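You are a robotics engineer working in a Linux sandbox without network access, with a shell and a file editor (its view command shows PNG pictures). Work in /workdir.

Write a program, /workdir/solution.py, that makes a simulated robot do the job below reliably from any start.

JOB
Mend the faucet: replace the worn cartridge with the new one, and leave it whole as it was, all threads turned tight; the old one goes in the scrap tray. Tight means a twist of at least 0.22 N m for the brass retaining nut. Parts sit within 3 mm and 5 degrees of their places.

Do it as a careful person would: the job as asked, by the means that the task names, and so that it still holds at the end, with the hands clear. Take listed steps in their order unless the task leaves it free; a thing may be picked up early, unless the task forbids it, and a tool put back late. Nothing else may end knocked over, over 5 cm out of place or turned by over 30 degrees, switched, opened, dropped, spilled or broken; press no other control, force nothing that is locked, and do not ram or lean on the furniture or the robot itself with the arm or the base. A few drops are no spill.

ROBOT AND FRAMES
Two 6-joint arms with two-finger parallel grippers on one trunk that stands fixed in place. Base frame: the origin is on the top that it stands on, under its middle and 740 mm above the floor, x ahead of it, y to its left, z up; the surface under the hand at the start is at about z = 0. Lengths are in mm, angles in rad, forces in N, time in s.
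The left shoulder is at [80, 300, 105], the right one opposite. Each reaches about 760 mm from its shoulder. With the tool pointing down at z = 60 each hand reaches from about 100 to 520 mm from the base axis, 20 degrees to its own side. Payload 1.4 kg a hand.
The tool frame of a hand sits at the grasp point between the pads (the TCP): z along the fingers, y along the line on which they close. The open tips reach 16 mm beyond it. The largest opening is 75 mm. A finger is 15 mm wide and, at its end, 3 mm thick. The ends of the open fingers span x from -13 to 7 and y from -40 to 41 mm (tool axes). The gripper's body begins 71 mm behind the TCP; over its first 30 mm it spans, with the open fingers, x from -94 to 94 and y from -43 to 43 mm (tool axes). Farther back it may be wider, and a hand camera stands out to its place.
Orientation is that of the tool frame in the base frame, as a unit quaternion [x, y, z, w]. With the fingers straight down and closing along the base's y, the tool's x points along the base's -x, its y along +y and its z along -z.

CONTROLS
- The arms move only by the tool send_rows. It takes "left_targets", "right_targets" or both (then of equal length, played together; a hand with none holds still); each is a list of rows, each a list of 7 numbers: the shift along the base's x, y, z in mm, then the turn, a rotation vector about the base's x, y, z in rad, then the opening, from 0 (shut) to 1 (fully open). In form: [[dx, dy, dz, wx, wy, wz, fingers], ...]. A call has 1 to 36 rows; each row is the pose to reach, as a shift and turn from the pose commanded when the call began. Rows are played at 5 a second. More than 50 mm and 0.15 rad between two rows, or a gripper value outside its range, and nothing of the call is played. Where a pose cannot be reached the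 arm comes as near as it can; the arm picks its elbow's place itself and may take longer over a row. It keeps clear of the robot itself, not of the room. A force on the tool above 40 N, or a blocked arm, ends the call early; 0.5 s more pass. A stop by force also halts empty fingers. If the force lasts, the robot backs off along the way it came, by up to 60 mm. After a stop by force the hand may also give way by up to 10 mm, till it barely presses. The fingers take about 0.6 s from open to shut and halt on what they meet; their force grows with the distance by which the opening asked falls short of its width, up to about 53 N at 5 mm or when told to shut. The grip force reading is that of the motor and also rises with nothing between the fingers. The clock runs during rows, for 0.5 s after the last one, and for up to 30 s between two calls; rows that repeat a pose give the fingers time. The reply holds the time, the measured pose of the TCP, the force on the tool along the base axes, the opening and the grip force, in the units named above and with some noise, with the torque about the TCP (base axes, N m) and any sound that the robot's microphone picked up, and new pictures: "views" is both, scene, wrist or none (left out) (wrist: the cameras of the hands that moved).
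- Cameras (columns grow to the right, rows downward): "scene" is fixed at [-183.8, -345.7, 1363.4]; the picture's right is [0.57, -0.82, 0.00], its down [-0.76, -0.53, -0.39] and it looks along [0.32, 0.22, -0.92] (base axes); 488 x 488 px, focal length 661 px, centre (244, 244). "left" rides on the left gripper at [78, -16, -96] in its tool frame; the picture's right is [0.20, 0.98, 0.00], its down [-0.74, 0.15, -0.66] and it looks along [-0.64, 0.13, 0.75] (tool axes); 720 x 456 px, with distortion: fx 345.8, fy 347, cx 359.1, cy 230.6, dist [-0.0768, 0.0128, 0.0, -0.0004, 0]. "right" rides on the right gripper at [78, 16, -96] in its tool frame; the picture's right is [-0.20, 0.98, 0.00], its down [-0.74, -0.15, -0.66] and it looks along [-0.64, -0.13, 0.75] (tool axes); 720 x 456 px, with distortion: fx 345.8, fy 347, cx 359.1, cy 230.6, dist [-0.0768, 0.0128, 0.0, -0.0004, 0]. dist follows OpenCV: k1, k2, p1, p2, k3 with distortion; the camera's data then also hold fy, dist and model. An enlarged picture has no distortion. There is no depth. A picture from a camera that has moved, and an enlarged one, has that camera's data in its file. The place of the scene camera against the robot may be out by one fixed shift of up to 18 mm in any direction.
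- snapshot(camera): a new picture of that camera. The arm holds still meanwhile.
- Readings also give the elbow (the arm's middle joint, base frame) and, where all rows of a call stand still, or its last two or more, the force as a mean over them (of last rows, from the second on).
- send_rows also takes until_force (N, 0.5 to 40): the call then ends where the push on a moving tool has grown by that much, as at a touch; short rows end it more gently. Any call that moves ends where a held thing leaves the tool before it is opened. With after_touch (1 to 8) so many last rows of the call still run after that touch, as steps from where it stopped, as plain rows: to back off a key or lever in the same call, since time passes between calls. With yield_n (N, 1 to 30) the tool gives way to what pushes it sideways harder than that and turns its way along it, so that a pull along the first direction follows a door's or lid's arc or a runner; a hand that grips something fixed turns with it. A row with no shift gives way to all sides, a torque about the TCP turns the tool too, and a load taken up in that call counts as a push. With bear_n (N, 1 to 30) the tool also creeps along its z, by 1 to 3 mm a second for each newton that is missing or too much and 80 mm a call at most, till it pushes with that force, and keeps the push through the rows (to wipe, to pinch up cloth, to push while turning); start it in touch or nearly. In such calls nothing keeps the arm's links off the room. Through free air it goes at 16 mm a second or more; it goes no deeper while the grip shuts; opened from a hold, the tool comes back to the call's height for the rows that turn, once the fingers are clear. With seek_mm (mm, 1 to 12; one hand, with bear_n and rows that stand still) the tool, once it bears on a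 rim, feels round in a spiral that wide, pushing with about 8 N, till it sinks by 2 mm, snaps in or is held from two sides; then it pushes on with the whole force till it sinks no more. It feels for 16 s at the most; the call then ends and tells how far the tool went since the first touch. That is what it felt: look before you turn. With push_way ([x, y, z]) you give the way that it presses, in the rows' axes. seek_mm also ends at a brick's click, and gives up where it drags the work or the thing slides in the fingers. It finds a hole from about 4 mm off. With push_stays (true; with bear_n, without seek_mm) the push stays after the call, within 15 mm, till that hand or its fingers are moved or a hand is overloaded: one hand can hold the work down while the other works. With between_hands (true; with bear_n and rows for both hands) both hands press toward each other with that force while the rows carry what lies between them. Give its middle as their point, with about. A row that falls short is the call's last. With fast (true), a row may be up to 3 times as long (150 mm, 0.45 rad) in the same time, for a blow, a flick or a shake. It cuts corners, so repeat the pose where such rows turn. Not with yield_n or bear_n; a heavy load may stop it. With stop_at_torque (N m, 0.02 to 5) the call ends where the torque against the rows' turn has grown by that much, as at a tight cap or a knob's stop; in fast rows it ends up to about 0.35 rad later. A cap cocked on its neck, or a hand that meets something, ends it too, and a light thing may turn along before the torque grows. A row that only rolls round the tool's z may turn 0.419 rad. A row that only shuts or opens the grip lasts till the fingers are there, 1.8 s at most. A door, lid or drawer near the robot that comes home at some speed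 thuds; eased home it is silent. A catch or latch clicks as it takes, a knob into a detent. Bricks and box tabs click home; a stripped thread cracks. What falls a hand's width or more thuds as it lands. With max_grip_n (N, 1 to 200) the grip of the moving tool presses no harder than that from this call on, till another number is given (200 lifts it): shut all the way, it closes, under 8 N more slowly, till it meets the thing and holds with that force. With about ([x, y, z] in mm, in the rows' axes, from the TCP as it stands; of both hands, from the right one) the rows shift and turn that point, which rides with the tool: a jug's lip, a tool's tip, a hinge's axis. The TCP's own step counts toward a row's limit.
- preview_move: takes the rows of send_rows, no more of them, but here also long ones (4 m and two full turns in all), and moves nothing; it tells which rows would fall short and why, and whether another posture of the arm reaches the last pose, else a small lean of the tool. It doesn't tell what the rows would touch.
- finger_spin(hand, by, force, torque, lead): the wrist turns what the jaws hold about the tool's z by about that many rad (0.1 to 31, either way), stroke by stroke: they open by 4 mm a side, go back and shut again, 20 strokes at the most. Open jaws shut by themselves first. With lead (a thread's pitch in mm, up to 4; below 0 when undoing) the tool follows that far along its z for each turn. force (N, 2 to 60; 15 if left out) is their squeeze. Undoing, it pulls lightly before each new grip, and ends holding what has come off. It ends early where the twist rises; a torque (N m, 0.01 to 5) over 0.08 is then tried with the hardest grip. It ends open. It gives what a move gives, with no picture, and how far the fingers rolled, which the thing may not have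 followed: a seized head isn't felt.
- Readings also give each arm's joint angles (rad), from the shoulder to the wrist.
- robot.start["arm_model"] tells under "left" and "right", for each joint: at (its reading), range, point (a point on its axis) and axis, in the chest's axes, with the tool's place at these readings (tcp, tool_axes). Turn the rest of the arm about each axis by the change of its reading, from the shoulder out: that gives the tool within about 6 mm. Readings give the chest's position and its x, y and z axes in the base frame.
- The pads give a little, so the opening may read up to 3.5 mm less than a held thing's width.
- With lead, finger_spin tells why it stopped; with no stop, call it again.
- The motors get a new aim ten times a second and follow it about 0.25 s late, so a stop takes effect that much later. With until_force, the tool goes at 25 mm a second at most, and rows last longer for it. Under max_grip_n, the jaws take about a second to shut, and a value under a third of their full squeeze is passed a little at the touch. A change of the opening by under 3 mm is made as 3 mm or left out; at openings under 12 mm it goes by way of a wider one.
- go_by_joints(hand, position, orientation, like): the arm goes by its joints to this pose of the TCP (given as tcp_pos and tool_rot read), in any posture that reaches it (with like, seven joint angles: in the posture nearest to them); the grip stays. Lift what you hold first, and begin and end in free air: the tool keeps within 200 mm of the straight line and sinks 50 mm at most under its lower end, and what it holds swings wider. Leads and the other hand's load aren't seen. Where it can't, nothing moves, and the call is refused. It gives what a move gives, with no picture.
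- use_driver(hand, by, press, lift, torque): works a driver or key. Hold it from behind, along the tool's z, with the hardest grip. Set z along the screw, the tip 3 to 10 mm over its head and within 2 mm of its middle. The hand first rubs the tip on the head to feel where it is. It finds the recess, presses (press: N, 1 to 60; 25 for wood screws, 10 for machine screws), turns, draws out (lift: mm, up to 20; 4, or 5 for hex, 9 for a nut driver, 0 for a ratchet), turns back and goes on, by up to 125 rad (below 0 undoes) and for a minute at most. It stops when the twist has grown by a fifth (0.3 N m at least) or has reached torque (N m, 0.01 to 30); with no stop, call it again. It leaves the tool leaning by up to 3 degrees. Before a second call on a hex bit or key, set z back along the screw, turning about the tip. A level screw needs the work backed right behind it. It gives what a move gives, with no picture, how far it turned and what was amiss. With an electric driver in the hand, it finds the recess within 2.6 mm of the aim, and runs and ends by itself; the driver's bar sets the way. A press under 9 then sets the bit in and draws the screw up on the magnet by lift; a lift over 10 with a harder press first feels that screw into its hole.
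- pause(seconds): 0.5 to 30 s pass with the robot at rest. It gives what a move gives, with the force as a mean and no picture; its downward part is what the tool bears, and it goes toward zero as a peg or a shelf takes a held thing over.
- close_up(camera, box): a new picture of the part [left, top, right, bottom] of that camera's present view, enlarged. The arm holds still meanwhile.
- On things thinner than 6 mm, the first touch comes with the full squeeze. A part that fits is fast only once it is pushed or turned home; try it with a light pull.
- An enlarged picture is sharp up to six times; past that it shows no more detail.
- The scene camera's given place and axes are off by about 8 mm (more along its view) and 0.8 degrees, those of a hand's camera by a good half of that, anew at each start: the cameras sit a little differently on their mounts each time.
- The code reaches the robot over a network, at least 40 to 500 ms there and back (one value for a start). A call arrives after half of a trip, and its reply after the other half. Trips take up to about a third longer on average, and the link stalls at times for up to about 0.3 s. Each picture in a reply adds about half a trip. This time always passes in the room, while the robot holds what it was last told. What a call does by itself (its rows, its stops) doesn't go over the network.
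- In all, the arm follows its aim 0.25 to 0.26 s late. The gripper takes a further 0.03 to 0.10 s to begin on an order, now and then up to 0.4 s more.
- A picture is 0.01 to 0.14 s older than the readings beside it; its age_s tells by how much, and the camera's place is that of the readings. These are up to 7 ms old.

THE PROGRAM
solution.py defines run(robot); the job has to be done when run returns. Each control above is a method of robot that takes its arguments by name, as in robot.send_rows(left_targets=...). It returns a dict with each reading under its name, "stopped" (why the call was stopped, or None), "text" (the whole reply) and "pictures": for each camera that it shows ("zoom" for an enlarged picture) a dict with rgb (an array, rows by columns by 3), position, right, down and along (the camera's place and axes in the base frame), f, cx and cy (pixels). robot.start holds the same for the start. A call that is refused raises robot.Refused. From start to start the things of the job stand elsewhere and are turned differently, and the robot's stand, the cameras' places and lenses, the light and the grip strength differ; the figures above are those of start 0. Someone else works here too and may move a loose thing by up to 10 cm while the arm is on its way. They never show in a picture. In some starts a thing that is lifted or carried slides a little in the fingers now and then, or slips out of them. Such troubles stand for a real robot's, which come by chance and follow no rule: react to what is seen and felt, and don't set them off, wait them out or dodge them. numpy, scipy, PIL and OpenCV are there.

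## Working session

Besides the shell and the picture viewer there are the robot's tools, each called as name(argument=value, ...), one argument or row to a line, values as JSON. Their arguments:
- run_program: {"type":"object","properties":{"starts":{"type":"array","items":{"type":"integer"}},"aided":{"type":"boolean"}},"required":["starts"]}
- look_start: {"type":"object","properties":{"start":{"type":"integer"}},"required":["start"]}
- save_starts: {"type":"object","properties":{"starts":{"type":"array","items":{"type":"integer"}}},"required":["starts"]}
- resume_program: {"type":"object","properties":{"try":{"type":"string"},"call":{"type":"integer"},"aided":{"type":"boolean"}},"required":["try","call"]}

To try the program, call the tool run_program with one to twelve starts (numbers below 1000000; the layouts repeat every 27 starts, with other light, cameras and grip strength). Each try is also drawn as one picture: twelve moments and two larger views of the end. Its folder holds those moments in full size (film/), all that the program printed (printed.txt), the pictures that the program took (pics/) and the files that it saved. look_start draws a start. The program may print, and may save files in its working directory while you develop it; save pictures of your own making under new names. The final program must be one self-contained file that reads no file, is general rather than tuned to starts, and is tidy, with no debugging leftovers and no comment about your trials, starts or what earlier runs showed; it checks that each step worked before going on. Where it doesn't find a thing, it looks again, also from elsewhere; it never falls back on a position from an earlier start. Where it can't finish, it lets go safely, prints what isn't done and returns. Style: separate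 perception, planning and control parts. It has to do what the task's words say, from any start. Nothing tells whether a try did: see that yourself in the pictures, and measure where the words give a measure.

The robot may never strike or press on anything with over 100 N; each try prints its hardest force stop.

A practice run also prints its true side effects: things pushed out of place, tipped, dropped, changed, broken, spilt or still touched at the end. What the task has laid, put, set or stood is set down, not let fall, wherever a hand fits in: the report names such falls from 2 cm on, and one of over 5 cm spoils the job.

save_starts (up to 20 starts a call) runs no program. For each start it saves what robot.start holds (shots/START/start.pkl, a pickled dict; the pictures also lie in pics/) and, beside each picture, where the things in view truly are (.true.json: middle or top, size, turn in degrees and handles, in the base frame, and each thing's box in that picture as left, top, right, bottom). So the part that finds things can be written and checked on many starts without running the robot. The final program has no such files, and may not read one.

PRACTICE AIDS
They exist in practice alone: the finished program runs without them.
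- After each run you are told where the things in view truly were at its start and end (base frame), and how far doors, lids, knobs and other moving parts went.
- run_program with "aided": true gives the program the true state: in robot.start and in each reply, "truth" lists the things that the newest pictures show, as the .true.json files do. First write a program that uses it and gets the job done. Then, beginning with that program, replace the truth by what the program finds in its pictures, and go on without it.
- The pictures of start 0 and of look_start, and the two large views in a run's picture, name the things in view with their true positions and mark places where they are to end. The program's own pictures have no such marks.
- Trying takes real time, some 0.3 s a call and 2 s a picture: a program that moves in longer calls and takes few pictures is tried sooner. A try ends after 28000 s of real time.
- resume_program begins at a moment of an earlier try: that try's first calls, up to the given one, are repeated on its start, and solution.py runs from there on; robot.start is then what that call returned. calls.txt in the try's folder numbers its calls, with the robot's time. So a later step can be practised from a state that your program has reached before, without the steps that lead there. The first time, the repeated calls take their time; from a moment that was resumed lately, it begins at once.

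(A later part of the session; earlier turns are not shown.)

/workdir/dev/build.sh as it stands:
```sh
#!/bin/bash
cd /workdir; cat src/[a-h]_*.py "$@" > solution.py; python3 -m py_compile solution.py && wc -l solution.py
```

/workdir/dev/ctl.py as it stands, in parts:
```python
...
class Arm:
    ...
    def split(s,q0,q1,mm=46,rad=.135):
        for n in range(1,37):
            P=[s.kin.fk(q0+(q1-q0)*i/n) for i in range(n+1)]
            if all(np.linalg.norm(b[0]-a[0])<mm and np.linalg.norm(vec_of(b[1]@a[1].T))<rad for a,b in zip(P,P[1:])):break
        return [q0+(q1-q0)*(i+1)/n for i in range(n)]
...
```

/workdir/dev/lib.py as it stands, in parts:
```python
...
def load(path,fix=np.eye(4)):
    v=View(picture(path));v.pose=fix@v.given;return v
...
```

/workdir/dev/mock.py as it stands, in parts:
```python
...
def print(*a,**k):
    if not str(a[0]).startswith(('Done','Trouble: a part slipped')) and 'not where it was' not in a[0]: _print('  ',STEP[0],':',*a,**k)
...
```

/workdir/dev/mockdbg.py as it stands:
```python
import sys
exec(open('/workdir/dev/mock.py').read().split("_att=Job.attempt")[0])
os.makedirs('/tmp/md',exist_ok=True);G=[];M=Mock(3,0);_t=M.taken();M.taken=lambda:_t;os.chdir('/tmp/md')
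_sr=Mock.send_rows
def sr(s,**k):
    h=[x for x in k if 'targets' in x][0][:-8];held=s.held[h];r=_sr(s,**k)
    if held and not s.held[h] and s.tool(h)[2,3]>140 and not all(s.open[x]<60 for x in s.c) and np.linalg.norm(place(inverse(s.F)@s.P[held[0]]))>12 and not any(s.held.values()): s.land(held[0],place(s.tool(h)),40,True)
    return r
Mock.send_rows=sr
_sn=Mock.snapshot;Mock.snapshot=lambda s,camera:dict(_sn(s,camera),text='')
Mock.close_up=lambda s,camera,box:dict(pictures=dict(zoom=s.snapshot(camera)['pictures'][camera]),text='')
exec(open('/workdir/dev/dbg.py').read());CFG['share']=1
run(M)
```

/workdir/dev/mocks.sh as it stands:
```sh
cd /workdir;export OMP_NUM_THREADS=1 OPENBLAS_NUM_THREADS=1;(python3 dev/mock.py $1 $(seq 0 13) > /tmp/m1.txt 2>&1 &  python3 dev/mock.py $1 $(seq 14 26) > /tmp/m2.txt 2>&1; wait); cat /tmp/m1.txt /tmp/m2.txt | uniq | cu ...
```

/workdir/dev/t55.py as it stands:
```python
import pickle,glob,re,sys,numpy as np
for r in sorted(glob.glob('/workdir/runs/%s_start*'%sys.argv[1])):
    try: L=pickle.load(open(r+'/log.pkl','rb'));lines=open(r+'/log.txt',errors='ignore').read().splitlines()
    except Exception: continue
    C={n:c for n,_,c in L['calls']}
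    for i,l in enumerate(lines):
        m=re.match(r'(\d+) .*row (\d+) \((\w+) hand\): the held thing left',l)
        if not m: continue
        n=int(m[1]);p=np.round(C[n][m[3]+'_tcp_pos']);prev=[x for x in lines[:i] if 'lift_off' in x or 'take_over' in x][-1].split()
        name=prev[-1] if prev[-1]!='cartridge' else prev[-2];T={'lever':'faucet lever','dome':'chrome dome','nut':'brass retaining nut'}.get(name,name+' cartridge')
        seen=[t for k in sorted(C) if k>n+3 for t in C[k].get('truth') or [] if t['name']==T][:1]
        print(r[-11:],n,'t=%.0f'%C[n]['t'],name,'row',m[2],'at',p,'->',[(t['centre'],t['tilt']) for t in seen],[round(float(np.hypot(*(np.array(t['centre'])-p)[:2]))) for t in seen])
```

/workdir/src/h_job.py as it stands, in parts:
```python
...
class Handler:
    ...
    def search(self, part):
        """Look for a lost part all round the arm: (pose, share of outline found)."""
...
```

```bash
cd /workdir; time bash dev/mocks.sh 1 600 > /tmp/mock.out; grep -c OK /tmp/mock.out; grep -v OK /tmp/mock.out | cut -c1-250; bash dev/build.sh dev/dbg.py; python3 dev/mockdbg.py; tail -3 /tmp/md/log.txt; grep -c BUG /tmp/md/log.txt
```

```text
27
   put the new cartridge in : Trouble: the new cartridge is not to be seen on the faucet.
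   put the new cartridge in : Trouble: the new cartridge is not to be seen on the faucet.
   put the new cartridge in : Trouble: the new cartridge is not to be seen on the faucet.
   put the new cartridge in : Trouble: the new cartridge is not to be seen on the faucet.
   put the new cartridge in : Trouble: the new cartridge is not to be seen on the faucet.
2282 solution.py
10/10 troubles 0 tests 0 bugs 0 t=822 real 13
423 t=817 Done: see the worn cartridge in the tray.
424 t=822     ! send_rows 
424 t=822     travel left [271 415 215] [0.4 0.4 1.8 0.2 -0.4 -0.0]
0
real	4m58.057s
user	9m4.765s
sys	0m5.003s
```

```bash
cd /workdir; grep -A1 "not to be seen on" /tmp/mock.out | cut -c1-330; cp -r src bak/src_036
```

```text
   put the new cartridge in : Trouble: the new cartridge is not to be seen on the faucet.
3 OK 22s t=1075 1.3 453 148 rn54 (272,-432) rl12 (203,-502) rd4 (240,-240) (364,-460) lw20 (339,250) <worn90@335,256,0> rn4 <new90@247,-429,0> rn90 (278,-429) rn54 (276,-428) rn4 <new90@222,-196,0> rn66 (276,-428) <new@270,-439,0> rn4 rn4 rd4 rl12
--
   put the new cartridge in : Trouble: the new cartridge is not to be seen on the faucet.
5 OK 26s t=1063 5.2 405 67 rl12 (302,-350) rd8 (240,-140) (212,-388) lw12 (346,484) rn8 <new90@184,-63,0> rn120 (397,-334) <new90@174,-85,0> <new@167,-106,0> rn8 <new90@296,-72,0> rn90 (222,-234) ln54 (228,268) ln12 rn8 rd8 rl12
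--
   put the new cartridge in : Trouble: the new cartridge is not to be seen on the faucet.
7 OK 27s t=1100 -5.5 412 94 rn54 (204,-504) rl12 (281,-562) rd4 (128,-564) <dome@136,-472,0> (272,-280) lw30 (287,254) rn8 <new90@233,-472,0> rn90 (218,-495) <new@204,-475,0> rn8 <new90@221,-260,0> rn64 (184,-556) rn54 (216,-496) rn8 rn8 rd4 rl12 (18, 'r', 'faucet', None, array([ 228., -261.,   30.])) ['<new90@221,-260,0>', 'rn6
--
   put the new cartridge in : Trouble: the new cartridge is not to be seen on the faucet.
13 OK 16s t=975 1.4 437 112 rl16 (227,-506) rd4 (340,-264) (240,-360) lw25 (372,187) <worn90@309,188,0> rn8 <new90@112,-103,0> rn105 (144,-582) rn54 (272,-292) <new90@208,-413,0> <new@219,-427,0> rn4 rn8 rd4 rl16
   put the new cartridge in : Trouble: the new cartridge is not to be seen on the faucet.
14 OK 21s t=1080 -3.0 406 134 rn54 (188,-120) rl16 (354,-117) ld8 (272,432) (204,504) lw8 <worn90@276,-63,0> lw54 (220,360) lw0 (349,313) <worn90@353,313,0> ln8 <new90@253,-66,0> <new@250,-74,0> ln8 ln8 ld8 rl16
```

run_program(
  starts=[72,68,70,73,74,80,84,88,71,76,78,83],
  aided=true,
)

```text
start 72: the program ran to its end; ended at 747 s after 416 calls; force stops 0; side effects: none; picture: runs/036_start72/film.png
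truly, at the start (base frame, mm): old kitchen faucet middle [213.0, 73.0, 64.0], turned -141.0 degrees; new cartridge middle [321.0, -342.0, 38.0], turned -115.0 degrees; chrome dome middle [132.0, 59.0, 129.0], turned -141.0 degrees; faucet lever middle [111.0, 85.0, 155.0], turned -141.0 degrees; faucet scrap top [334.0, 329.0, 4.0], turned -68.0 degrees; scrap tray middle [334.0, 329.0, 15.0], turned -68.0 degrees; spare part board middle [266.0, -227.0, 8.0], turned -63.0 degrees; leaflet middle [489.0, 16.0, 133.0], turned -88.0 degrees; work light cord middle [769.0, -386.0, 52.0]
truly, at the end (base frame, mm): old kitchen faucet middle [213.0, 73.0, 64.0], turned -141.0 degrees; chrome dome middle [132.0, 59.0, 129.0], turned -142.0 degrees; faucet lever middle [111.0, 85.0, 155.0], turned -141.0 degrees; worn cartridge middle [322.0, 324.0, 42.0], turned -68.0 degrees; faucet scrap top [334.0, 329.0, 4.0], turned -68.0 degrees; scrap tray middle [334.0, 329.0, 15.0], turned -68.0 degrees; spare part board middle [266.0, -227.0, 8.0], turned -63.0 degrees
10/10 troubles 0 tests 0 bugs 0 t=747 real 2856

start 68: the program ran to its end; ended at 790 s after 464 calls; force stops 1, the hardest at 40 N; side effects: none; picture: runs/036_start68/film.png
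truly, at the start (base frame, mm): old kitchen faucet middle [262.0, 90.0, 64.0], turned -77.0 degrees; new cartridge middle [323.0, -329.0, 17.0], turned -169.0 degrees; chrome dome middle [239.0, 11.0, 129.0], turned -77.0 degrees; faucet lever middle [206.0, 4.0, 155.0], turned -77.0 degrees; faucet scrap top [349.0, 313.0, 4.0], turned -95.0 degrees; scrap tray middle [349.0, 313.0, 15.0], turned -95.0 degrees; spare part board middle [293.0, -214.0, 8.0], turned -98.0 degrees; leaflet middle [544.0, 69.0, 133.0], turned -91.0 degrees; work light cord middle [819.0, -336.0, 52.0]
truly, at the end (base frame, mm): old kitchen faucet middle [261.0, 90.0, 64.0], turned -77.0 degrees; chrome dome middle [238.0, 11.0, 129.0], turned -77.0 degrees; faucet lever middle [205.0, 3.0, 155.0], turned -77.0 degrees; worn cartridge middle [346.0, 306.0, 42.0], turned -5.0 degrees; faucet scrap top [349.0, 313.0, 4.0], turned -95.0 degrees; scrap tray middle [349.0, 313.0, 15.0], turned -95.0 degrees; spare part board middle [293.0, -214.0, 8.0], turned -98.0 degrees
10/10 troubles 1 tests 0 bugs 0 t=790 real 2935

start 70: the program ran to its end; ended at 737 s after 456 calls; force stops 0; side effects: none; picture: runs/036_start70/film.png
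truly, at the start (base frame, mm): old kitchen faucet middle [217.0, 37.0, 64.0], turned -94.0 degrees; new cartridge middle [264.0, -145.0, 38.0], turned 135.0 degrees; chrome dome middle [172.0, -33.0, 129.0], turned -94.0 degrees; faucet lever middle [138.0, -30.0, 155.0], turned -94.0 degrees; spare part board middle [342.0, -240.0, 8.0], turned -89.0 degrees; scrap tray middle [314.0, 350.0, 15.0], turned -102.0 degrees; leaflet middle [550.0, 52.0, 133.0], turned -92.0 degrees; work light cord middle [819.0, -336.0, 52.0]
truly, at the end (base frame, mm): old kitchen faucet middle [217.0, 37.0, 64.0], turned -94.0 degrees; chrome dome middle [172.0, -33.0, 129.0], turned -95.0 degrees; faucet lever middle [138.0, -30.0, 155.0], turned -94.0 degrees; worn cartridge middle [307.0, 342.0, 42.0], turned -11.0 degrees; faucet scrap top [314.0, 350.0, 4.0], turned -102.0 degrees; scrap tray middle [314.0, 350.0, 15.0], turned -102.0 degrees; spare part board middle [342.0, -240.0, 8.0], turned -89.0 degrees
10/10 troubles 0 tests 0 bugs 0 t=737 real 2960

start 73: the program ran to its end; ended at 729 s after 419 calls; force stops 0; side effects: none; picture: runs/036_start73/film.png
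truly, at the start (base frame, mm): old kitchen faucet middle [256.0, 86.0, 64.0], turned -109.0 degrees; new cartridge middle [261.0, -173.0, 38.0], turned -122.0 degrees; chrome dome middle [194.0, 31.0, 129.0], turned -109.0 degrees; faucet lever middle [163.0, 42.0, 155.0], turned -109.0 degrees; spare part board middle [302.0, -272.0, 8.0], turned -96.0 degrees; scrap tray middle [278.0, 374.0, 15.0], turned -114.0 degrees; leaflet middle [552.0, 80.0, 133.0], turned -88.0 degrees; work light cord middle [819.0, -336.0, 52.0]
truly, at the end (base frame, mm): old kitchen faucet middle [256.0, 86.0, 64.0], turned -109.0 degrees; chrome dome middle [194.0, 31.0, 129.0], turned -109.0 degrees; faucet lever middle [162.0, 41.0, 155.0], turned -109.0 degrees; worn cartridge middle [273.0, 371.0, 42.0], turned -24.0 degrees; faucet scrap top [278.0, 374.0, 4.0], turned -114.0 degrees; scrap tray middle [278.0, 374.0, 15.0], turned -114.0 degrees; spare part board middle [302.0, -272.0, 8.0], turned -96.0 degrees; leaflet middle [552.0, 80.0, 133.0], turned -88.0 degrees
10/10 troubles 0 tests 0 bugs 0 t=728 real 2801

start 74: the program ran to its end; ended at 891 s after 451 calls; force stops 0; side effects: none; picture: runs/036_start74/film.png
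truly, at the start (base frame, mm): old kitchen faucet middle [231.0, -10.0, 64.0], turned -65.0 degrees; new cartridge middle [310.0, -289.0, 17.0], turned 180.0 degrees; chrome dome middle [226.0, -93.0, 129.0], turned -65.0 degrees; faucet lever middle [195.0, -107.0, 155.0], turned -65.0 degrees; faucet scrap top [319.0, 285.0, 4.0], turned -98.0 degrees; scrap tray middle [319.0, 285.0, 15.0], turned -98.0 degrees; spare part board middle [334.0, -398.0, 8.0], turned -93.0 degrees; leaflet middle [542.0, 15.0, 133.0], turned -86.0 degrees; work light cord middle [819.0, -436.0, 52.0]
truly, at the end (base frame, mm): old kitchen faucet middle [231.0, -10.0, 64.0], turned -65.0 degrees; chrome dome middle [226.0, -93.0, 129.0], turned -163.0 degrees; faucet lever middle [195.0, -107.0, 155.0], turned -65.0 degrees; worn cartridge middle [314.0, 279.0, 42.0], turned -10.0 degrees; faucet scrap top [319.0, 285.0, 4.0], turned -98.0 degrees; spare part board middle [334.0, -398.0, 8.0], turned -93.0 degrees; scrap tray middle [319.0, 285.0, 15.0], turned -98.0 degrees
10/10 troubles 1 tests 1 bugs 0 t=891 real 3169

start 80: the program ran to its end; ended at 649 s after 387 calls; force stops 0; side effects: none; picture: runs/036_start80/film.png
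truly, at the start (base frame, mm): old kitchen faucet middle [336.0, -65.0, 64.0], turned -83.0 degrees; new cartridge middle [378.0, -305.0, 50.0], turned 112.0 degrees; chrome dome middle [304.0, -141.0, 129.0], turned -83.0 degrees; faucet lever middle [271.0, -145.0, 155.0], turned -83.0 degrees; faucet scrap top [257.0, 296.0, 4.0], turned -110.0 degrees; spare part board middle [389.0, -272.0, 8.0], turned -115.0 degrees; scrap tray middle [257.0, 296.0, 15.0], turned -110.0 degrees; leaflet middle [560.0, 50.0, 133.0], turned -90.0 degrees; work light cord middle [819.0, -336.0, 52.0]
truly, at the end (base frame, mm): old kitchen faucet middle [336.0, -65.0, 64.0], turned -83.0 degrees; chrome dome middle [304.0, -141.0, 129.0], turned -84.0 degrees; faucet lever middle [271.0, -145.0, 155.0], turned -83.0 degrees; worn cartridge middle [254.0, 293.0, 42.0], turned -64.0 degrees; faucet scrap top [257.0, 296.0, 4.0], turned -110.0 degrees; scrap tray middle [257.0, 296.0, 15.0], turned -110.0 degrees; spare part board middle [389.0, -272.0, 8.0], turned -115.0 degrees
10/10 troubles 0 tests 0 bugs 0 t=649 real 2610

start 84: the program ran to its end; ended at 843 s after 446 calls; force stops 0; side effects: none; picture: runs/036_start84/film.png
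truly, at the start (base frame, mm): old kitchen faucet middle [302.0, -64.0, 64.0], turned -113.0 degrees; new cartridge middle [387.0, -229.0, 17.0], turned -4.0 degrees; chrome dome middle [237.0, -115.0, 129.0], turned -113.0 degrees; faucet lever middle [206.0, -102.0, 155.0], turned -113.0 degrees; faucet scrap top [339.0, 250.0, 4.0], turned -81.0 degrees; scrap tray middle [339.0, 250.0, 15.0], turned -81.0 degrees; spare part board middle [326.0, -325.0, 8.0], turned -110.0 degrees; leaflet middle [551.0, -83.0, 133.0], turned -90.0 degrees; work light cord middle [819.0, -436.0, 52.0]
truly, at the end (base frame, mm): old kitchen faucet middle [302.0, -64.0, 64.0], turned -113.0 degrees; chrome dome middle [237.0, -115.0, 129.0], turned -114.0 degrees; faucet lever middle [206.0, -102.0, 155.0], turned -113.0 degrees; worn cartridge middle [328.0, 246.0, 42.0], turned -50.0 degrees; faucet scrap top [339.0, 250.0, 4.0], turned -81.0 degrees; spare part board middle [326.0, -325.0, 8.0], turned -110.0 degrees; scrap tray middle [339.0, 250.0, 15.0], turned -81.0 degrees; leaflet middle [551.0, -83.0, 133.0], turned -90.0 degrees
10/10 troubles 0 tests 0 bugs 0 t=843 real 3294

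start 88: the program ran to its end; ended at 1477 s after 669 calls; force stops 0; side effects: none; picture: runs/036_start88/film.png
truly, at the start (base frame, mm): old kitchen faucet middle [251.0, -109.0, 64.0], turned -87.0 degrees; new cartridge middle [363.0, -450.0, 17.0], turned 20.0 degrees; chrome dome middle [214.0, -183.0, 129.0], turned -87.0 degrees; faucet lever middle [181.0, -184.0, 155.0], turned -87.0 degrees; faucet scrap top [287.0, 254.0, 4.0], turned -77.0 degrees; scrap tray middle [287.0, 254.0, 15.0], turned -77.0 degrees; spare part board middle [280.0, -361.0, 8.0], turned -63.0 degrees; leaflet middle [545.0, 7.0, 133.0], turned -94.0 degrees; work light cord middle [819.0, -386.0, 52.0]
truly, at the end (base frame, mm): old kitchen faucet middle [251.0, -109.0, 64.0], turned -87.0 degrees; chrome dome middle [214.0, -183.0, 129.0], turned -88.0 degrees; faucet lever middle [181.0, -184.0, 155.0], turned -87.0 degrees; worn cartridge middle [283.0, 247.0, 42.0], turned -60.0 degrees; faucet scrap top [287.0, 253.0, 4.0], turned -77.0 degrees; spare part board middle [275.0, -354.0, 8.0], turned -65.0 degrees; scrap tray middle [287.0, 253.0, 15.0], turned -77.0 degrees
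10/10 troubles 5 tests 0 bugs 0 t=1477 real 4918

start 71: the program ran to its end; ended at 762 s after 417 calls; force stops 0; side effects: none; picture: runs/036_start71/film.png
truly, at the start (base frame, mm): old kitchen faucet middle [230.0, -22.0, 64.0], turned -62.0 degrees; new cartridge middle [344.0, -240.0, 38.0], turned -125.0 degrees; chrome dome middle [229.0, -105.0, 129.0], turned -62.0 degrees; faucet lever middle [200.0, -121.0, 155.0], turned -62.0 degrees; faucet scrap top [279.0, 231.0, 4.0], turned -95.0 degrees; scrap tray middle [279.0, 231.0, 15.0], turned -95.0 degrees; spare part board middle [261.0, -291.0, 8.0], turned -89.0 degrees; leaflet middle [544.0, -55.0, 133.0], turned -91.0 degrees; work light cord middle [819.0, -436.0, 52.0]
truly, at the end (base frame, mm): old kitchen faucet middle [230.0, -23.0, 64.0], turned -62.0 degrees; chrome dome middle [229.0, -105.0, 129.0], turned -60.0 degrees; faucet lever middle [200.0, -121.0, 155.0], turned -61.0 degrees; worn cartridge middle [271.0, 224.0, 42.0], turned -21.0 degrees; faucet scrap top [279.0, 231.0, 4.0], turned -95.0 degrees; spare part board middle [261.0, -291.0, 8.0], turned -89.0 degrees; scrap tray middle [279.0, 231.0, 15.0], turned -95.0 degrees
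10/10 troubles 0 tests 0 bugs 0 t=762 real 3098

start 76: the program ran to its end; ended at 690 s after 422 calls; force stops 0; side effects: none; picture: runs/036_start76/film.png
truly, at the start (base frame, mm): old kitchen faucet middle [208.0, 65.0, 64.0], turned -49.0 degrees; new cartridge middle [321.0, -239.0, 38.0], turned -116.0 degrees; chrome dome middle [225.0, -16.0, 129.0], turned -49.0 degrees; faucet lever middle [200.0, -38.0, 155.0], turned -49.0 degrees; faucet scrap top [329.0, 415.0, 4.0], turned -75.0 degrees; scrap tray middle [329.0, 415.0, 15.0], turned -75.0 degrees; spare part board middle [266.0, -153.0, 8.0], turned -90.0 degrees; leaflet middle [554.0, 115.0, 133.0], turned -89.0 degrees; work light cord middle [819.0, -236.0, 52.0]
truly, at the end (base frame, mm): old kitchen faucet middle [208.0, 65.0, 64.0], turned -49.0 degrees; chrome dome middle [225.0, -16.0, 129.0], turned -48.0 degrees; faucet lever middle [200.0, -38.0, 155.0], turned -49.0 degrees; worn cartridge middle [329.0, 408.0, 42.0], turned 47.0 degrees; faucet scrap top [329.0, 415.0, 4.0], turned -75.0 degrees; scrap tray middle [329.0, 415.0, 15.0], turned -75.0 degrees; spare part board middle [266.0, -153.0, 8.0], turned -90.0 degrees; leaflet middle [554.0, 115.0, 133.0], turned -89.0 degrees
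10/10 troubles 1 tests 0 bugs 0 t=690 real 2748

start 78: the program ran to its end; ended at 726 s after 437 calls; force stops 0; side effects: none; picture: runs/036_start78/film.png
truly, at the start (base frame, mm): old kitchen faucet middle [222.0, -89.0, 64.0], turned -90.0 degrees; new cartridge middle [368.0, -309.0, 38.0], turned 40.0 degrees; chrome dome middle [182.0, -162.0, 129.0], turned -90.0 degrees; faucet lever middle [148.0, -162.0, 155.0], turned -90.0 degrees; faucet scrap top [298.0, 219.0, 4.0], turned -51.0 degrees; scrap tray middle [298.0, 219.0, 15.0], turned -51.0 degrees; spare part board middle [258.0, -385.0, 8.0], turned -101.0 degrees; leaflet middle [543.0, -64.0, 133.0], turned -89.0 degrees
truly, at the end (base frame, mm): old kitchen faucet middle [222.0, -89.0, 64.0], turned -90.0 degrees; faucet lever middle [148.0, -162.0, 155.0], turned -89.0 degrees; worn cartridge middle [290.0, 213.0, 42.0], turned -35.0 degrees; faucet scrap top [298.0, 219.0, 4.0], turned -51.0 degrees; spare part board middle [258.0, -385.0, 8.0], turned -101.0 degrees; scrap tray middle [298.0, 219.0, 15.0], turned -51.0 degrees
10/10 troubles 2 tests 0 bugs 0 t=726 real 2938

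start 83: the program ran to its end; ended at 836 s after 463 calls; force stops 0; side effects: none; picture: runs/036_start83/film.png
truly, at the start (base frame, mm): old kitchen faucet middle [212.0, 82.0, 64.0], turned -63.0 degrees; new cartridge middle [361.0, -193.0, 38.0], turned -11.0 degrees; chrome dome middle [209.0, -1.0, 129.0], turned -63.0 degrees; faucet lever middle [179.0, -16.0, 155.0], turned -63.0 degrees; faucet scrap top [267.0, 437.0, 4.0], turned -55.0 degrees; scrap tray middle [267.0, 437.0, 15.0], turned -55.0 degrees; leaflet middle [550.0, 123.0, 133.0], turned -91.0 degrees; spare part board middle [265.0, -149.0, 8.0], turned -76.0 degrees; work light cord middle [819.0, -286.0, 52.0]
truly, at the end (base frame, mm): old kitchen faucet middle [212.0, 82.0, 64.0], turned -63.0 degrees; chrome dome middle [209.0, -1.0, 129.0], turned -63.0 degrees; faucet lever middle [179.0, -15.0, 155.0], turned -64.0 degrees; worn cartridge middle [268.0, 432.0, 42.0], turned 35.0 degrees; faucet scrap top [267.0, 437.0, 4.0], turned -55.0 degrees; scrap tray middle [267.0, 437.0, 15.0], turned -55.0 degrees; spare part board middle [265.0, -149.0, 8.0], turned -76.0 degrees; leaflet middle [550.0, 123.0, 133.0], turned -91.0 degrees
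10/10 troubles 1 tests 0 bugs 0 t=836 real 3294
```

```bash
cd /workdir; for s in 68 74 76 78 83 88; do echo "== $s"; grep -nE "Trouble|TESTDROP|stopped in row.*(left the tool|force)" runs/036_start$s/log.txt | cut -c1-230; done; python3 dev/t55.py 036
```

```text
== 68
148:176 t=304     ! send_rows stops so far: 1, the hardest at 40 N | stopped in row 1 (left hand): the force on the tool passed its limit at 40 N (the readings are from after the stop); the commanded pose is now the measured one
149:176 t=304 Trouble: stopped in row 1 (left hand): the force on the tool passed its limit at 40 N (the readings are from after the stop); the commanded pose is now the measured one.
== 74
123:139 t=288   TESTDROP dome toss [343 -241 218]
125:141 t=291 Trouble: a part was let slip.
== 76
234:266 t=435 Trouble: the nut is not where it was.
== 78
221:254 t=429 Trouble: the nut is not where it was.
341:387 t=653     ! send_rows stopped in row 6 (right hand): the held thing left the tool; the commanded pose is now the measured one
342:387 t=653 Trouble: a part slipped from the fingers.
== 83
232:265 t=485 Trouble: the nut is not where it was.
== 88
78:99 t=241     ! send_rows stopped in row 27 (right hand): the held thing left the tool; the commanded pose is now the measured one
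79:99 t=241 Trouble: a part slipped from the fingers.
196:237 t=546     ! send_rows stopped in row 8 (right hand): the held thing left the tool; the commanded pose is now the measured one
197:237 t=546 Trouble: a part slipped from the fingers.
321:357 t=780     ! send_rows heard: thud | stopped in row 7 (right hand): the held thing left the tool; the commanded pose is now the measured one
322:357 t=780 Trouble: a part slipped from the fingers.
360:400 t=888 Trouble: the fingers do not get to the nut.
408:450 t=1011 Trouble: the fingers do not get to the nut.
036_start78 387 t=653 lever row 6 at [ 199. -496.   52.] -> [([183.0, -469.0, 9.0], 10)] [31]
036_start88 99 t=241 new row 27 at [ 231. -487.   88.] -> [([286.0, -522.0, 18.0], 90)] [65]
036_start88 237 t=546 nut row 8 at [ 206. -176.  205.] -> [([211.0, -181.0, 139.0], 18)] [7]
036_start88 357 t=780 nut row 7 at [279.  68. 232.] -> [([316.0, 117.0, 18.0], 104)] [61]
```

View /workdir/runs/036_start78/film.png

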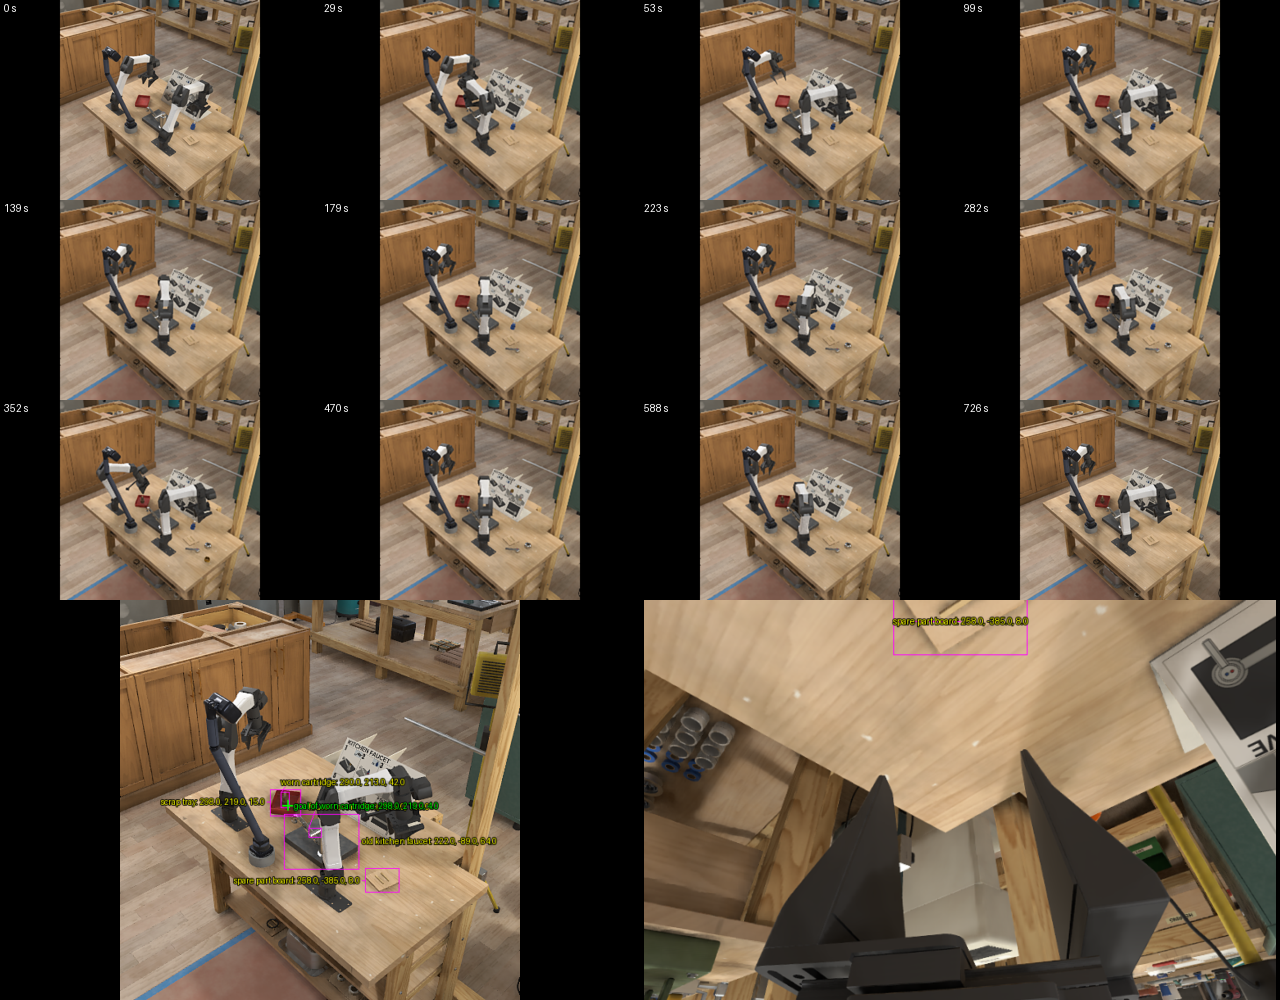

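```bash
cd /workdir; grep -E "gauge (dome|lever)" runs/036_start78/log.txt | cut -c1-200; echo; sed -n 135,165p runs/036_start68/log.txt | cut -c1-200; echo; sed -n 338,440p runs/036_start88/log.txt | grep -v "  fit " | cut -c1-200
```

```text
379 t=642     gauge dome lift 0.2 yaw -0.0 T [182.0, -162.0, 129.0] yaw -89.0 tilt 0 z [115.0, 143.0]
431 t=717     gauge lever lift -0.0 yaw 0.1 T [148.0, -162.0, 155.0] yaw -89.0 tilt 0 z [144.0, 167.0]

153 t=270     travel left [245 11 191] [-0.6 0.4 0.6 -0.3 -0.1 -0.3]
155 t=270       fit FAUCET+CARTRIDGE r8 0.76 [-0.8 0.3 -0.7 -0.2 0.1 -0.1]
155 t=270       fit NUT r0 0.69 [-0.0 -0.0 0.3 0.1 -0.0 0.2]
155 t=270     gauge nut lift 0.3 yaw 0.2 T [239.0, 11.0, 122.0] yaw -77.0 tilt 0 z [111.0, 133.0]
158 t=273       fit FAUCET+CARTRIDGE r8 0.74 [-1.2 0.5 -0.7 -0.1 -0.0 -0.1]
158 t=273     see nut True [243.1 11.5 125.3] tilt 0 T [239.0, 11.0, 122.0] yaw -77.0 tilt 0 z [111.0, 133.0]
159 t=277     settle [0.1 0.4 1.0 0.1 -0.2 -0.0] sag [-0.6 1.2 2.2 0.7 0.3 -0.1]
161 t=279     shut 31.4 31.3 56.1
162 t=282     stroke False lift 0.9 twist -0.07 open 31.3 [1.6 -2.1 -1.3 -0.1 -0.2 0.1]
166 t=287     shut 31.4 31.6 55.9
167 t=290     stroke False lift 1.6 twist -0.08 open 31.3 [2.3 -1.1 -1.7 -0.3 -0.4 0.3]
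171 t=295     shut 31.4 31.3 56.5
172 t=298     stroke False lift 2.4 twist -0.05 open 31.3 [3.0 -0.6 -1.9 -0.2 -0.5 0.3]
176 t=304     ! send_rows stops so far: 1, the hardest at 40 N | stopped in row 1 (left hand): the force on the tool passed its limit at 40 N (the readings are from after the stop); the commanded pose
176 t=304 Trouble: stopped in row 1 (left hand): the force on the tool passed its limit at 40 N (the readings are from after the stop); the commanded pose is now the measured one.
177 t=304     ! send_rows stops so far: 1, the hardest at 40 N
178 t=305     ! send_rows stops so far: 1, the hardest at 40 N
179 t=307     ! send_rows stops so far: 1, the hardest at 40 N
180 t=308     ! go_by_joints stops so far: 1, the hardest at 40 N
181 t=311     ! send_rows stops so far: 1, the hardest at 40 N
181 t=311     travel left [243 11 192] [1.3 0.3 -1.6 0.7 0.2 0.0]
183 t=311       fit FAUCET+CARTRIDGE r8 0.79 [0.3 0.6 -0.4 -0.0 0.1 -0.0]
183 t=311       fit NUT r0 0.79 [0.0 0.0 2.3 0.0 0.2 0.7]
183 t=311     gauge nut lift 2.3 yaw 156.2 T [238.0, 11.0, 124.0] yaw 79.0 tilt 0 z [113.0, 135.0]
184 t=314     ! send_rows stops so far: 1, the hardest at 40 N
186 t=314       fit FAUCET+CARTRIDGE r8 0.76 [-1.1 0.0 -0.4 -0.0 0.1 -0.1]
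186 t=314     see nut True [242.7 11.4 127.5] tilt 0 T [238.0, 11.0, 124.0] yaw 79.0 tilt 0 z [113.0, 135.0]
187 t=318     ! send_rows stops so far: 1, the hardest at 40 N
187 t=318     settle [-0.3 -0.6 1.3 -0.2 0.1 -0.0] sag [0.7 0.2 1.1 0.3 -0.4 0.1]
188 t=319     ! send_rows stops so far: 1, the hardest at 40 N
189 t=320     ! send_rows stops so far: 1, the hardest at 40 N

378 t=832     settle [-0.9 1.6 4.4 0.2 -0.2 0.2] sag [1.8 -0.5 0.9 -0.1 -0.7 0.1]
379 t=836     settle [0.2 -0.9 1.1 -0.1 0.1 0.0] sag [1.0 -2.5 1.5 1.9 -0.4 0.2]
380 t=837     shut 36.8 37.2 52.5
380 t=837   lift_off take nut
381 t=840     slide z=76.1 push 0 [0.0 0.1 -4.1 -0.2 0.1 0.0] f [-2 -4 -1]
381 t=840   take_over nut
382 t=847     travel right [225 -109 305] [0.5 -2.6 -6.5 -1.3 0.4 -0.2]
384 t=847     see nut True [231.0 -97.8 295.0] tilt 91 T [242.0, -104.0, 291.0] yaw 30.0 tilt 91 z [268.0, 315.0]
385 t=851     slide z=283.4 push 0 [-0.1 -0.4 -11.6 -1.5 1.4 -0.1] f [-1 -0 -2]
386 t=855     travel left [253 38 267] [3.8 0.0 3.9 -1.0 -1.5 -0.4]
387 t=857     slide z=267.2 push 0 [3.8 -2.6 -2.6 -0.3 -0.6 -0.7] f [-0 2 -0]
389 t=857     see nut True [306.6 -50.5 264.7] tilt 92 T [318.0, -58.0, 265.0] yaw 29.0 tilt 91 z [240.0, 289.0]
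392 t=862     see nut True [305.5 -51.0 264.9] tilt 92 T [318.0, -58.0, 265.0] yaw 29.0 tilt 91 z [241.0, 289.0]
393 t=867     settle [5.0 -1.6 3.1 -0.9 -1.7 -0.4] sag [-0.0 2.8 2.8 -0.0 0.0 -0.0]
394 t=871     settle [5.3 -1.5 2.2 -0.9 -1.6 -0.4] sag [-0.0 2.8 2.8 -0.0 0.0 -0.0]
395 t=875     settle [4.9 -1.6 2.3 -0.9 -1.5 -0.6] sag [-0.0 2.8 2.8 -0.0 0.0 -0.0]
396 t=878     settle [4.3 -1.5 1.4 -0.6 -1.5 -0.4] sag [-1.3 8.0 -4.6 -3.1 2.0 -0.3]
399 t=884     slide z=263.2 push 0 [2.3 -1.1 2.1 -0.9 -1.3 -0.3] f [0 -1 0]
400 t=888     travel left [271 415 215] [2.8 -2.2 -0.3 -0.1 -1.1 -1.4]
400 t=888 Trouble: the fingers do not get to the nut.
400 t=888   set_down nut [298 127 22]
401 t=894     travel right [296 124 70] [-2.6 -0.8 -5.0 -0.6 0.6 0.4]
403 t=894     see nut True [291.8 118.8 52.0] tilt 105 T [311.0, 116.0, 50.0] yaw 92.0 tilt 105 z [28.0, 72.0]
404 t=898     slide z=37.6 push 0 [-1.8 -0.8 -4.1 -0.4 0.3 0.0] f [-2 -5 -2]
405 t=900     slide z=31.6 push 0 [1.0 -0.3 1.4 0.1 0.1 -0.2] f [1 2 -0]
406 t=901     slide z=25.6 push 0 [-1.0 0.7 6.1 0.3 -0.0 0.1] f [2 4 7]
409 t=906     slide z=82.4 push 0 [1.2 0.3 1.1 0.3 -0.3 -0.1] f [-2 -3 -2]
411 t=906     see nut True [297.2 119.4 18.7] tilt 105 T [316.0, 117.0, 18.0] yaw 85.0 tilt 104 z [-3.0, 40.0]
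412 t=913     travel right [271 -415 215] [1.4 -0.4 1.8 0.1 -0.2 0.1]
412 t=913   search left nut
413 t=919     travel left [200 117 226] [2.6 2.0 -0.2 1.1 1.8 -0.5]
414 t=919     suspects [311 119 18] T [316.0, 117.0, 18.0] yaw 85.0 tilt 104 z [-3.0, 40.0]
415 t=923     travel left [270 207 148] [3.2 -1.6 2.1 -0.1 1.2 -1.0]
418 t=932     travel left [250 38 148] [5.5 -1.4 1.3 0.3 -1.6 -0.3]
420 t=932     identify [416, 419] [311 119 18] 0.81 [305 123 19] tilt 104 T [316.0, 117.0, 18.0] yaw 85.0 tilt 104 z [-3.0, 40.0]
420 t=932     novelty 0.10
421 t=940     travel left [271 415 215] [5.6 0.7 -1.2 -0.2 -0.5 -1.0]
421 t=940   pick right nut lean 90 at [305 123 19] tilt 104
422 t=945     travel right [305 130 81] [-1.7 2.5 -4.4 0.0 0.2 0.2]
424 t=945     see nut True [297.7 120.5 19.0] tilt 105 T [316.0, 117.0, 18.0] yaw 85.0 tilt 104 z [-3.0, 40.0]
427 t=950     see nut True [296.6 119.5 19.6] tilt 105 T [316.0, 117.0, 18.0] yaw 85.0 tilt 104 z [-3.0, 40.0]
428 t=955     settle [-0.2 1.4 1.3 0.2 -0.1 0.0] sag [1.1 1.5 1.1 -1.2 -0.4 0.0]
429 t=959     settle [0.4 0.1 0.8 -0.0 0.0 -0.2] sag [0.7 0.7 0.5 -1.3 -0.3 -0.0]
430 t=960     shut 36.8 37.2 53.2
430 t=960   lift_off take nut
431 t=963     slide z=76.0 push 0 [0.1 -0.8 -2.4 -0.2 0.1 0.0] f [-1 -4 -2]
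431 t=963   take_over nut
432 t=970     travel right [226 -109 305] [-0.3 -3.4 -6.6 -1.4 0.5 -0.6]
434 t=970     see nut True [229.6 -98.1 295.2] tilt 91 T [241.0, -104.0, 292.0] yaw 29.0 tilt 91 z [268.0, 316.0]
435 t=974     slide z=283.1 push 0 [0.4 -0.4 -11.5 -1.8 1.4 0.1] f [-1 0 -0]
436 t=978     travel left [253 38 266] [2.9 -0.9 3.4 -0.9 -1.3 -0.4]
437 t=980     slide z=267.0 push 0 [5.0 -2.3 -0.8 -0.7 -0.8 -0.7] f [0 1 -2]
439 t=980     see nut True [307.1 -50.8 264.8] tilt 91 T [319.0, -58.0, 265.0] yaw 30.0 tilt 91 z [240.0, 289.0]
442 t=985     see nut True [306.1 -51.2 264.4] tilt 92 T [319.0, -58.0, 265.0] yaw 30.0 tilt 91 z [241.0, 289.0]
443 t=990     settle [4.6 -2.1 2.5 -0.8 -1.5 -0.5] sag [-0.0 2.8 2.7 -0.0 0.0 -0.0]
444 t=994     settle [4.5 -1.7 1.6 -0.7 -1.5 -0.4] sag [-0.0 2.8 2.8 -0.0 0.0 -0.0]
445 t=998     settle [5.3 -2.0 2.2 -0.7 -1.4 -0.5] sag [-0.0 2.8 2.8 -0.0 0.0 -0.0]
446 t=1001     settle [3.3 -2.3 0.2 -0.4 -1.3 -0.5] sag [-0.4 8.0 -5.0 -3.2 2.0 -0.2]
449 t=1006     slide z=262.3 push 0 [2.6 -0.5 1.2 -1.1 -1.2 -0.3] f [2 -1 -1]
450 t=1011     travel left [271 415 215] [4.5 -3.2 1.2 -0.3 -1.3 -1.2]
450 t=1011 Trouble: the fingers do not get to the nut.
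450 t=1011   set_down nut [297 129 22]
451 t=1017     travel right [294 127 71] [-1.9 -0.7 -4.5 -0.6 0.4 0.3]
453 t=1017     see nut True [291.2 119.2 52.8] tilt 106 T [311.0, 116.0, 51.0] yaw 92.0 tilt 105 z [29.0, 73.0]
454 t=1021     slide z=37.8 push 0 [-1.2 -0.7 -1.3 -0.4 0.4 0.1] f [-0 -1 -0]
455 t=1022     slide z=31.8 push 0 [0.4 -0.9 0.9 -0.1 0.2 -0.1] f [2 3 0]
456 t=1024     slide z=25.8 push 0 [-0.9 -0.2 5.7 0.2 0.1 0.1] f [3 5 4]
459 t=1029     slide z=82.1 push 0 [0.8 0.2 0.9 0.1 0.1 0.2] f [-3 -7 -2]
461 t=1029     see nut True [295.2 119.8 18.6] tilt 105 T [315.0, 117.0, 18.0] yaw 85.0 tilt 104 z [-3.0, 40.0]
462 t=1036     travel right [271 -415 215] [0.2 0.3 1.1 0.2 -0.1 0.1]
462 t=1036   search left nut
463 t=1042     travel left [200 117 226] [2.2 2.5 0.0 1.5 1.5 -0.5]
464 t=1042     suspects [307 119 18] T [315.0, 117.0, 18.0] yaw 85.0 tilt 104 z [-3.0, 40.0]
465 t=1046     travel left [267 207 148] [4.1 -0.1 2.5 0.3 0.9 -0.6]
468 t=1054     travel left [246 39 148] [4.5 -0.4 2.4 0.5 -1.6 -0.3]
470 t=1054     identify [466, 469] [307 119 18] 0.80 [303 122 20] tilt 104 T [315.0, 117.0, 18.0] yaw 85.0 tilt 104 z [-3.0, 40.0]
470 t=1054     novelty 0.10
471 t=1063     travel left [271 415 215] [4.8 -0.7 -1.2 -0.2 -0.9 -1.2]
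471 t=1063   pick right nut lean 90 at [303 122 20] tilt 104
472 t=1069     travel right [304 129 82] [-1.8 2.9 -0.6 0.6 0.1 0.4]
474 t=1069     see nut True [296.1 120.4 19.0] tilt 105 T [315.0, 117.0, 18.0] yaw 85.0 tilt 104 z [-3.0, 40.0]
477 t=1073     see nut True [295.3 119.4 19.3] tilt 105 T [315.0, 117.0, 18.0] yaw 85.0 tilt 104 z [-3.0, 40.0]
478 t=1078     settle [-0.1 0.2 2.2 0.1 -0.1 -0.2] sag [0.3 -0.3 2.0 1.1 -0.1 0.1]
479 t=1082     settle [-0.4 -1.7 -2.0 -0.4 0.3 0.2] sag [-0.3 1.2 4.4 3.0 0.1 0.2]
480 t=1086     settle [-0.2 0.7 1.1 0.2 -0.1 0.1] sag [0.4 0.1 3.6 2.7 -0.2 0.2]
481 t=1088     shut 36.8 37.2 52.8
481 t=1088   lift_off take nut
482 t=1090     slide z=78.3 push 0 [0.6 0.9 -1.7 -0.0 -0.0 0.1] f [-2 -4 -3]
482 t=1090   take_over nut
```

```bash
cd /workdir; grep -nE "travel left|offsets|! |go_by" runs/036_start88/log.txt | grep -v "heard: " | cut -c1-170 | sed -n 1,75p
```

```text
14:28 t=54     travel left [180 508 225] [0.4 0.4 1.0 0.0 -0.5 -0.1]
15:30 t=61     travel left [180 508 225] [-0.7 -0.0 -0.3 -0.4 0.1 0.2]
16:32 t=63     travel left [244 454 225] [-1.1 -3.6 -0.9 -0.2 -0.2 0.2]
17:34 t=66     travel left [286 382 225] [0.9 0.8 0.6 -0.3 -0.3 0.6]
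18:36 t=68     travel left [300 300 225] [-2.5 -1.1 0.7 0.1 -0.4 0.0]
19:38 t=71     travel left [286 218 225] [2.3 -1.0 1.1 -0.3 -0.3 0.8]
20:40 t=73     travel left [244 146 225] [0.6 -0.4 -1.3 -0.1 -0.1 0.3]
21:42 t=76     travel left [180 92 225] [0.9 0.0 -1.1 -0.0 0.3 0.2]
22:44 t=78     travel left [180 92 225] [-1.0 1.5 0.1 0.2 -0.2 0.3]
23:46 t=86     travel left [198 104 225] [-1.4 -0.2 -1.4 0.5 0.3 0.1]
24:48 t=93     travel left [271 415 215] [3.7 2.4 0.6 0.5 -0.9 0.1]
25:49 t=104     travel left [200 -166 222] [0.5 -4.5 0.5 -0.9 -0.1 -0.0]
27:51 t=110     travel left [186 -180 222] [0.6 -1.3 4.0 -1.0 -0.4 0.1]
29:53 t=118     travel left [215 -172 222] [-1.3 1.3 -13.8 2.3 0.9 -0.4]
31:54 t=118   offsets [0.5 0.2 1.7 3.2 3.0 -4.0] [202.6 -179.8 0.0]
32:55 t=126     travel left [271 415 215] [-0.2 -0.3 1.1 0.4 -0.4 0.1]
39:61 t=142   offsets [0.4 0.9 0.2 2.6 0.3 -0.5] [204.6 -180.1 0.0]
78:99 t=241     ! send_rows stopped in row 27 (right hand): the held thing left the tool; the commanded pose is now the measured one
196:237 t=546     ! send_rows stopped in row 8 (right hand): the held thing left the tool; the commanded pose is now the measured one
206:249 t=575     travel left [193 -177 207] [-0.3 -1.8 -1.7 -0.3 0.0 -0.5]
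218:260 t=600     travel left [269 95 63] [0.5 0.3 -2.4 0.1 -0.1 -0.7]
229:271 t=618     travel left [203 -176 193] [1.3 -3.2 0.4 -0.9 -0.1 -0.1]
238:280 t=638     travel left [341 286 225] [1.0 0.8 -1.3 1.0 -0.0 -0.1]
241:282 t=644     travel left [261 265 104] [2.1 -0.6 0.2 -0.2 -0.4 -0.6]
251:293 t=662     travel left [271 415 215] [3.4 -0.5 0.0 -0.0 -0.7 -0.5]
288:326 t=719     ! send_rows stopped in row 3 (right hand): the torque grew by the amount asked; the commanded pose is now the measured one
325:363 t=796     travel left [200 117 226] [3.4 1.4 1.1 1.1 1.9 -0.7]
327:365 t=800     travel left [270 207 148] [4.2 -1.3 2.2 0.1 0.9 -0.8]
328:368 t=808     travel left [250 38 148] [5.7 -1.3 1.3 0.1 -1.7 -0.3]
331:371 t=817     travel left [271 415 215] [5.2 0.7 -2.0 -0.4 -0.6 -1.1]
348:386 t=855     travel left [253 38 267] [3.8 0.0 3.9 -1.0 -1.5 -0.4]
359:400 t=888     travel left [271 415 215] [2.8 -2.2 -0.3 -0.1 -1.1 -1.4]
373:413 t=919     travel left [200 117 226] [2.6 2.0 -0.2 1.1 1.8 -0.5]
375:415 t=923     travel left [270 207 148] [3.2 -1.6 2.1 -0.1 1.2 -1.0]
376:418 t=932     travel left [250 38 148] [5.5 -1.4 1.3 0.3 -1.6 -0.3]
379:421 t=940     travel left [271 415 215] [5.6 0.7 -1.2 -0.2 -0.5 -1.0]
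396:436 t=978     travel left [253 38 266] [2.9 -0.9 3.4 -0.9 -1.3 -0.4]
407:450 t=1011     travel left [271 415 215] [4.5 -3.2 1.2 -0.3 -1.3 -1.2]
421:463 t=1042     travel left [200 117 226] [2.2 2.5 0.0 1.5 1.5 -0.5]
423:465 t=1046     travel left [267 207 148] [4.1 -0.1 2.5 0.3 0.9 -0.6]
424:468 t=1054     travel left [246 39 148] [4.5 -0.4 2.4 0.5 -1.6 -0.3]
427:471 t=1063     travel left [271 415 215] [4.8 -0.7 -1.2 -0.2 -0.9 -1.2]
445:487 t=1106     travel left [254 37 270] [4.2 -0.0 3.9 -0.8 -1.5 -0.5]
458:502 t=1142     travel left [232 94 62] [1.4 -1.6 -0.5 -1.4 0.2 -1.2]
467:513 t=1159     travel left [271 415 215] [0.9 -3.1 -0.2 -0.6 -0.5 -1.8]
528:592 t=1343     ! send_rows stopped in row 4 (right hand): the torque grew by the amount asked; the commanded pose is now the measured one
612:665 t=1471     travel left [338 286 225] [0.8 -2.4 -2.0 0.5 -0.5 -0.3]
617:669 t=1477     travel left [271 415 215] [4.2 -2.3 -0.4 -0.4 -1.4 -1.2]
```

```bash
cd /workdir; cat > dev/t75.py <<'EOF'
import pickle,glob,re,sys,numpy as np
np.set_printoptions(precision=1,suppress=True,linewidth=200)
r='/workdir/runs/036_start88';L=pickle.load(open(r+'/log.pkl','rb'));last=None
for n,name,c in L['calls']:
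    if 'left_tcp_pos' not in c: continue
    p=np.array(c['left_tcp_pos'])
    if 55<=n<248 or 293<=n<363:
        if last is None or np.abs(p-last).max()>.25 or c.get('stopped') or name=='go_by_joints': print(n,name,p,str(c.get('stopped'))[:60])
    last=p
# travel errors by whether the other arm has stopped since this arm's last renewal
E={0:[],1:[]}
for r in sorted(glob.glob('/workdir/runs/036_start*')):
    dirty={'left':0,'right':0}
    for l in open(r+'/log.txt'):
        if m:=re.search(r'stopped in row \d+ \((\w+) hand',l):
            dirty[m[1]]=0;o='left' if m[1]=='right' else 'right';dirty[o]=1
        if m:=re.search(r'travel (\w+) \[.*?\] \[(.*?)\]',l):
            E[dirty[m[1]]].append(np.array(m[2].split(),float))
for k,e in E.items(): e=np.array(e);print(k,len(e),'median |d|',np.median(np.linalg.norm(e[:,:3],axis=1)),'median angle',np.median(np.linalg.norm(e[:,3:],axis=1)))
EOF
python3 dev/t75.py
```

```text
55 send_rows [289.3 414.3 224.5] None
56 send_rows [288.8 414.7 224.5] None
58 send_rows [288.4 414.7 224.4] None
60 send_rows [288.  414.7 224.3] None
62 send_rows [287.9 414.8 223.9] None
67 send_rows [287.5 414.8 223.8] None
70 send_rows [286.9 414.6 223.7] None
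99 send_rows [285.9 414.  223.7] stopped in row 27 (right hand): the held thing left the tool
103 go_by_joints [286.  413.9 223.7] None
237 send_rows [285.8 413.9 223.7] stopped in row 8 (right hand): the held thing left the tool;
241 go_by_joints [285.8 413.9 223.7] None
293 send_rows [290.6 413.  220.5] None
301 send_rows [290.6 413.5 221. ] None
326 send_rows [290.9 413.8 221.2] stopped in row 3 (right hand): the torque grew by the amount
338 go_by_joints [290.8 413.9 221.2] None
357 send_rows [290.8 413.8 221.1] stopped in row 7 (right hand): the held thing left the tool;
361 go_by_joints [290.8 413.8 221.1] None
0 736 median |d| 2.177154105707724 median angle 0.45825756949558405
1 53 median |d| 3.5071355833500366 median angle 1.1357816691600546
```

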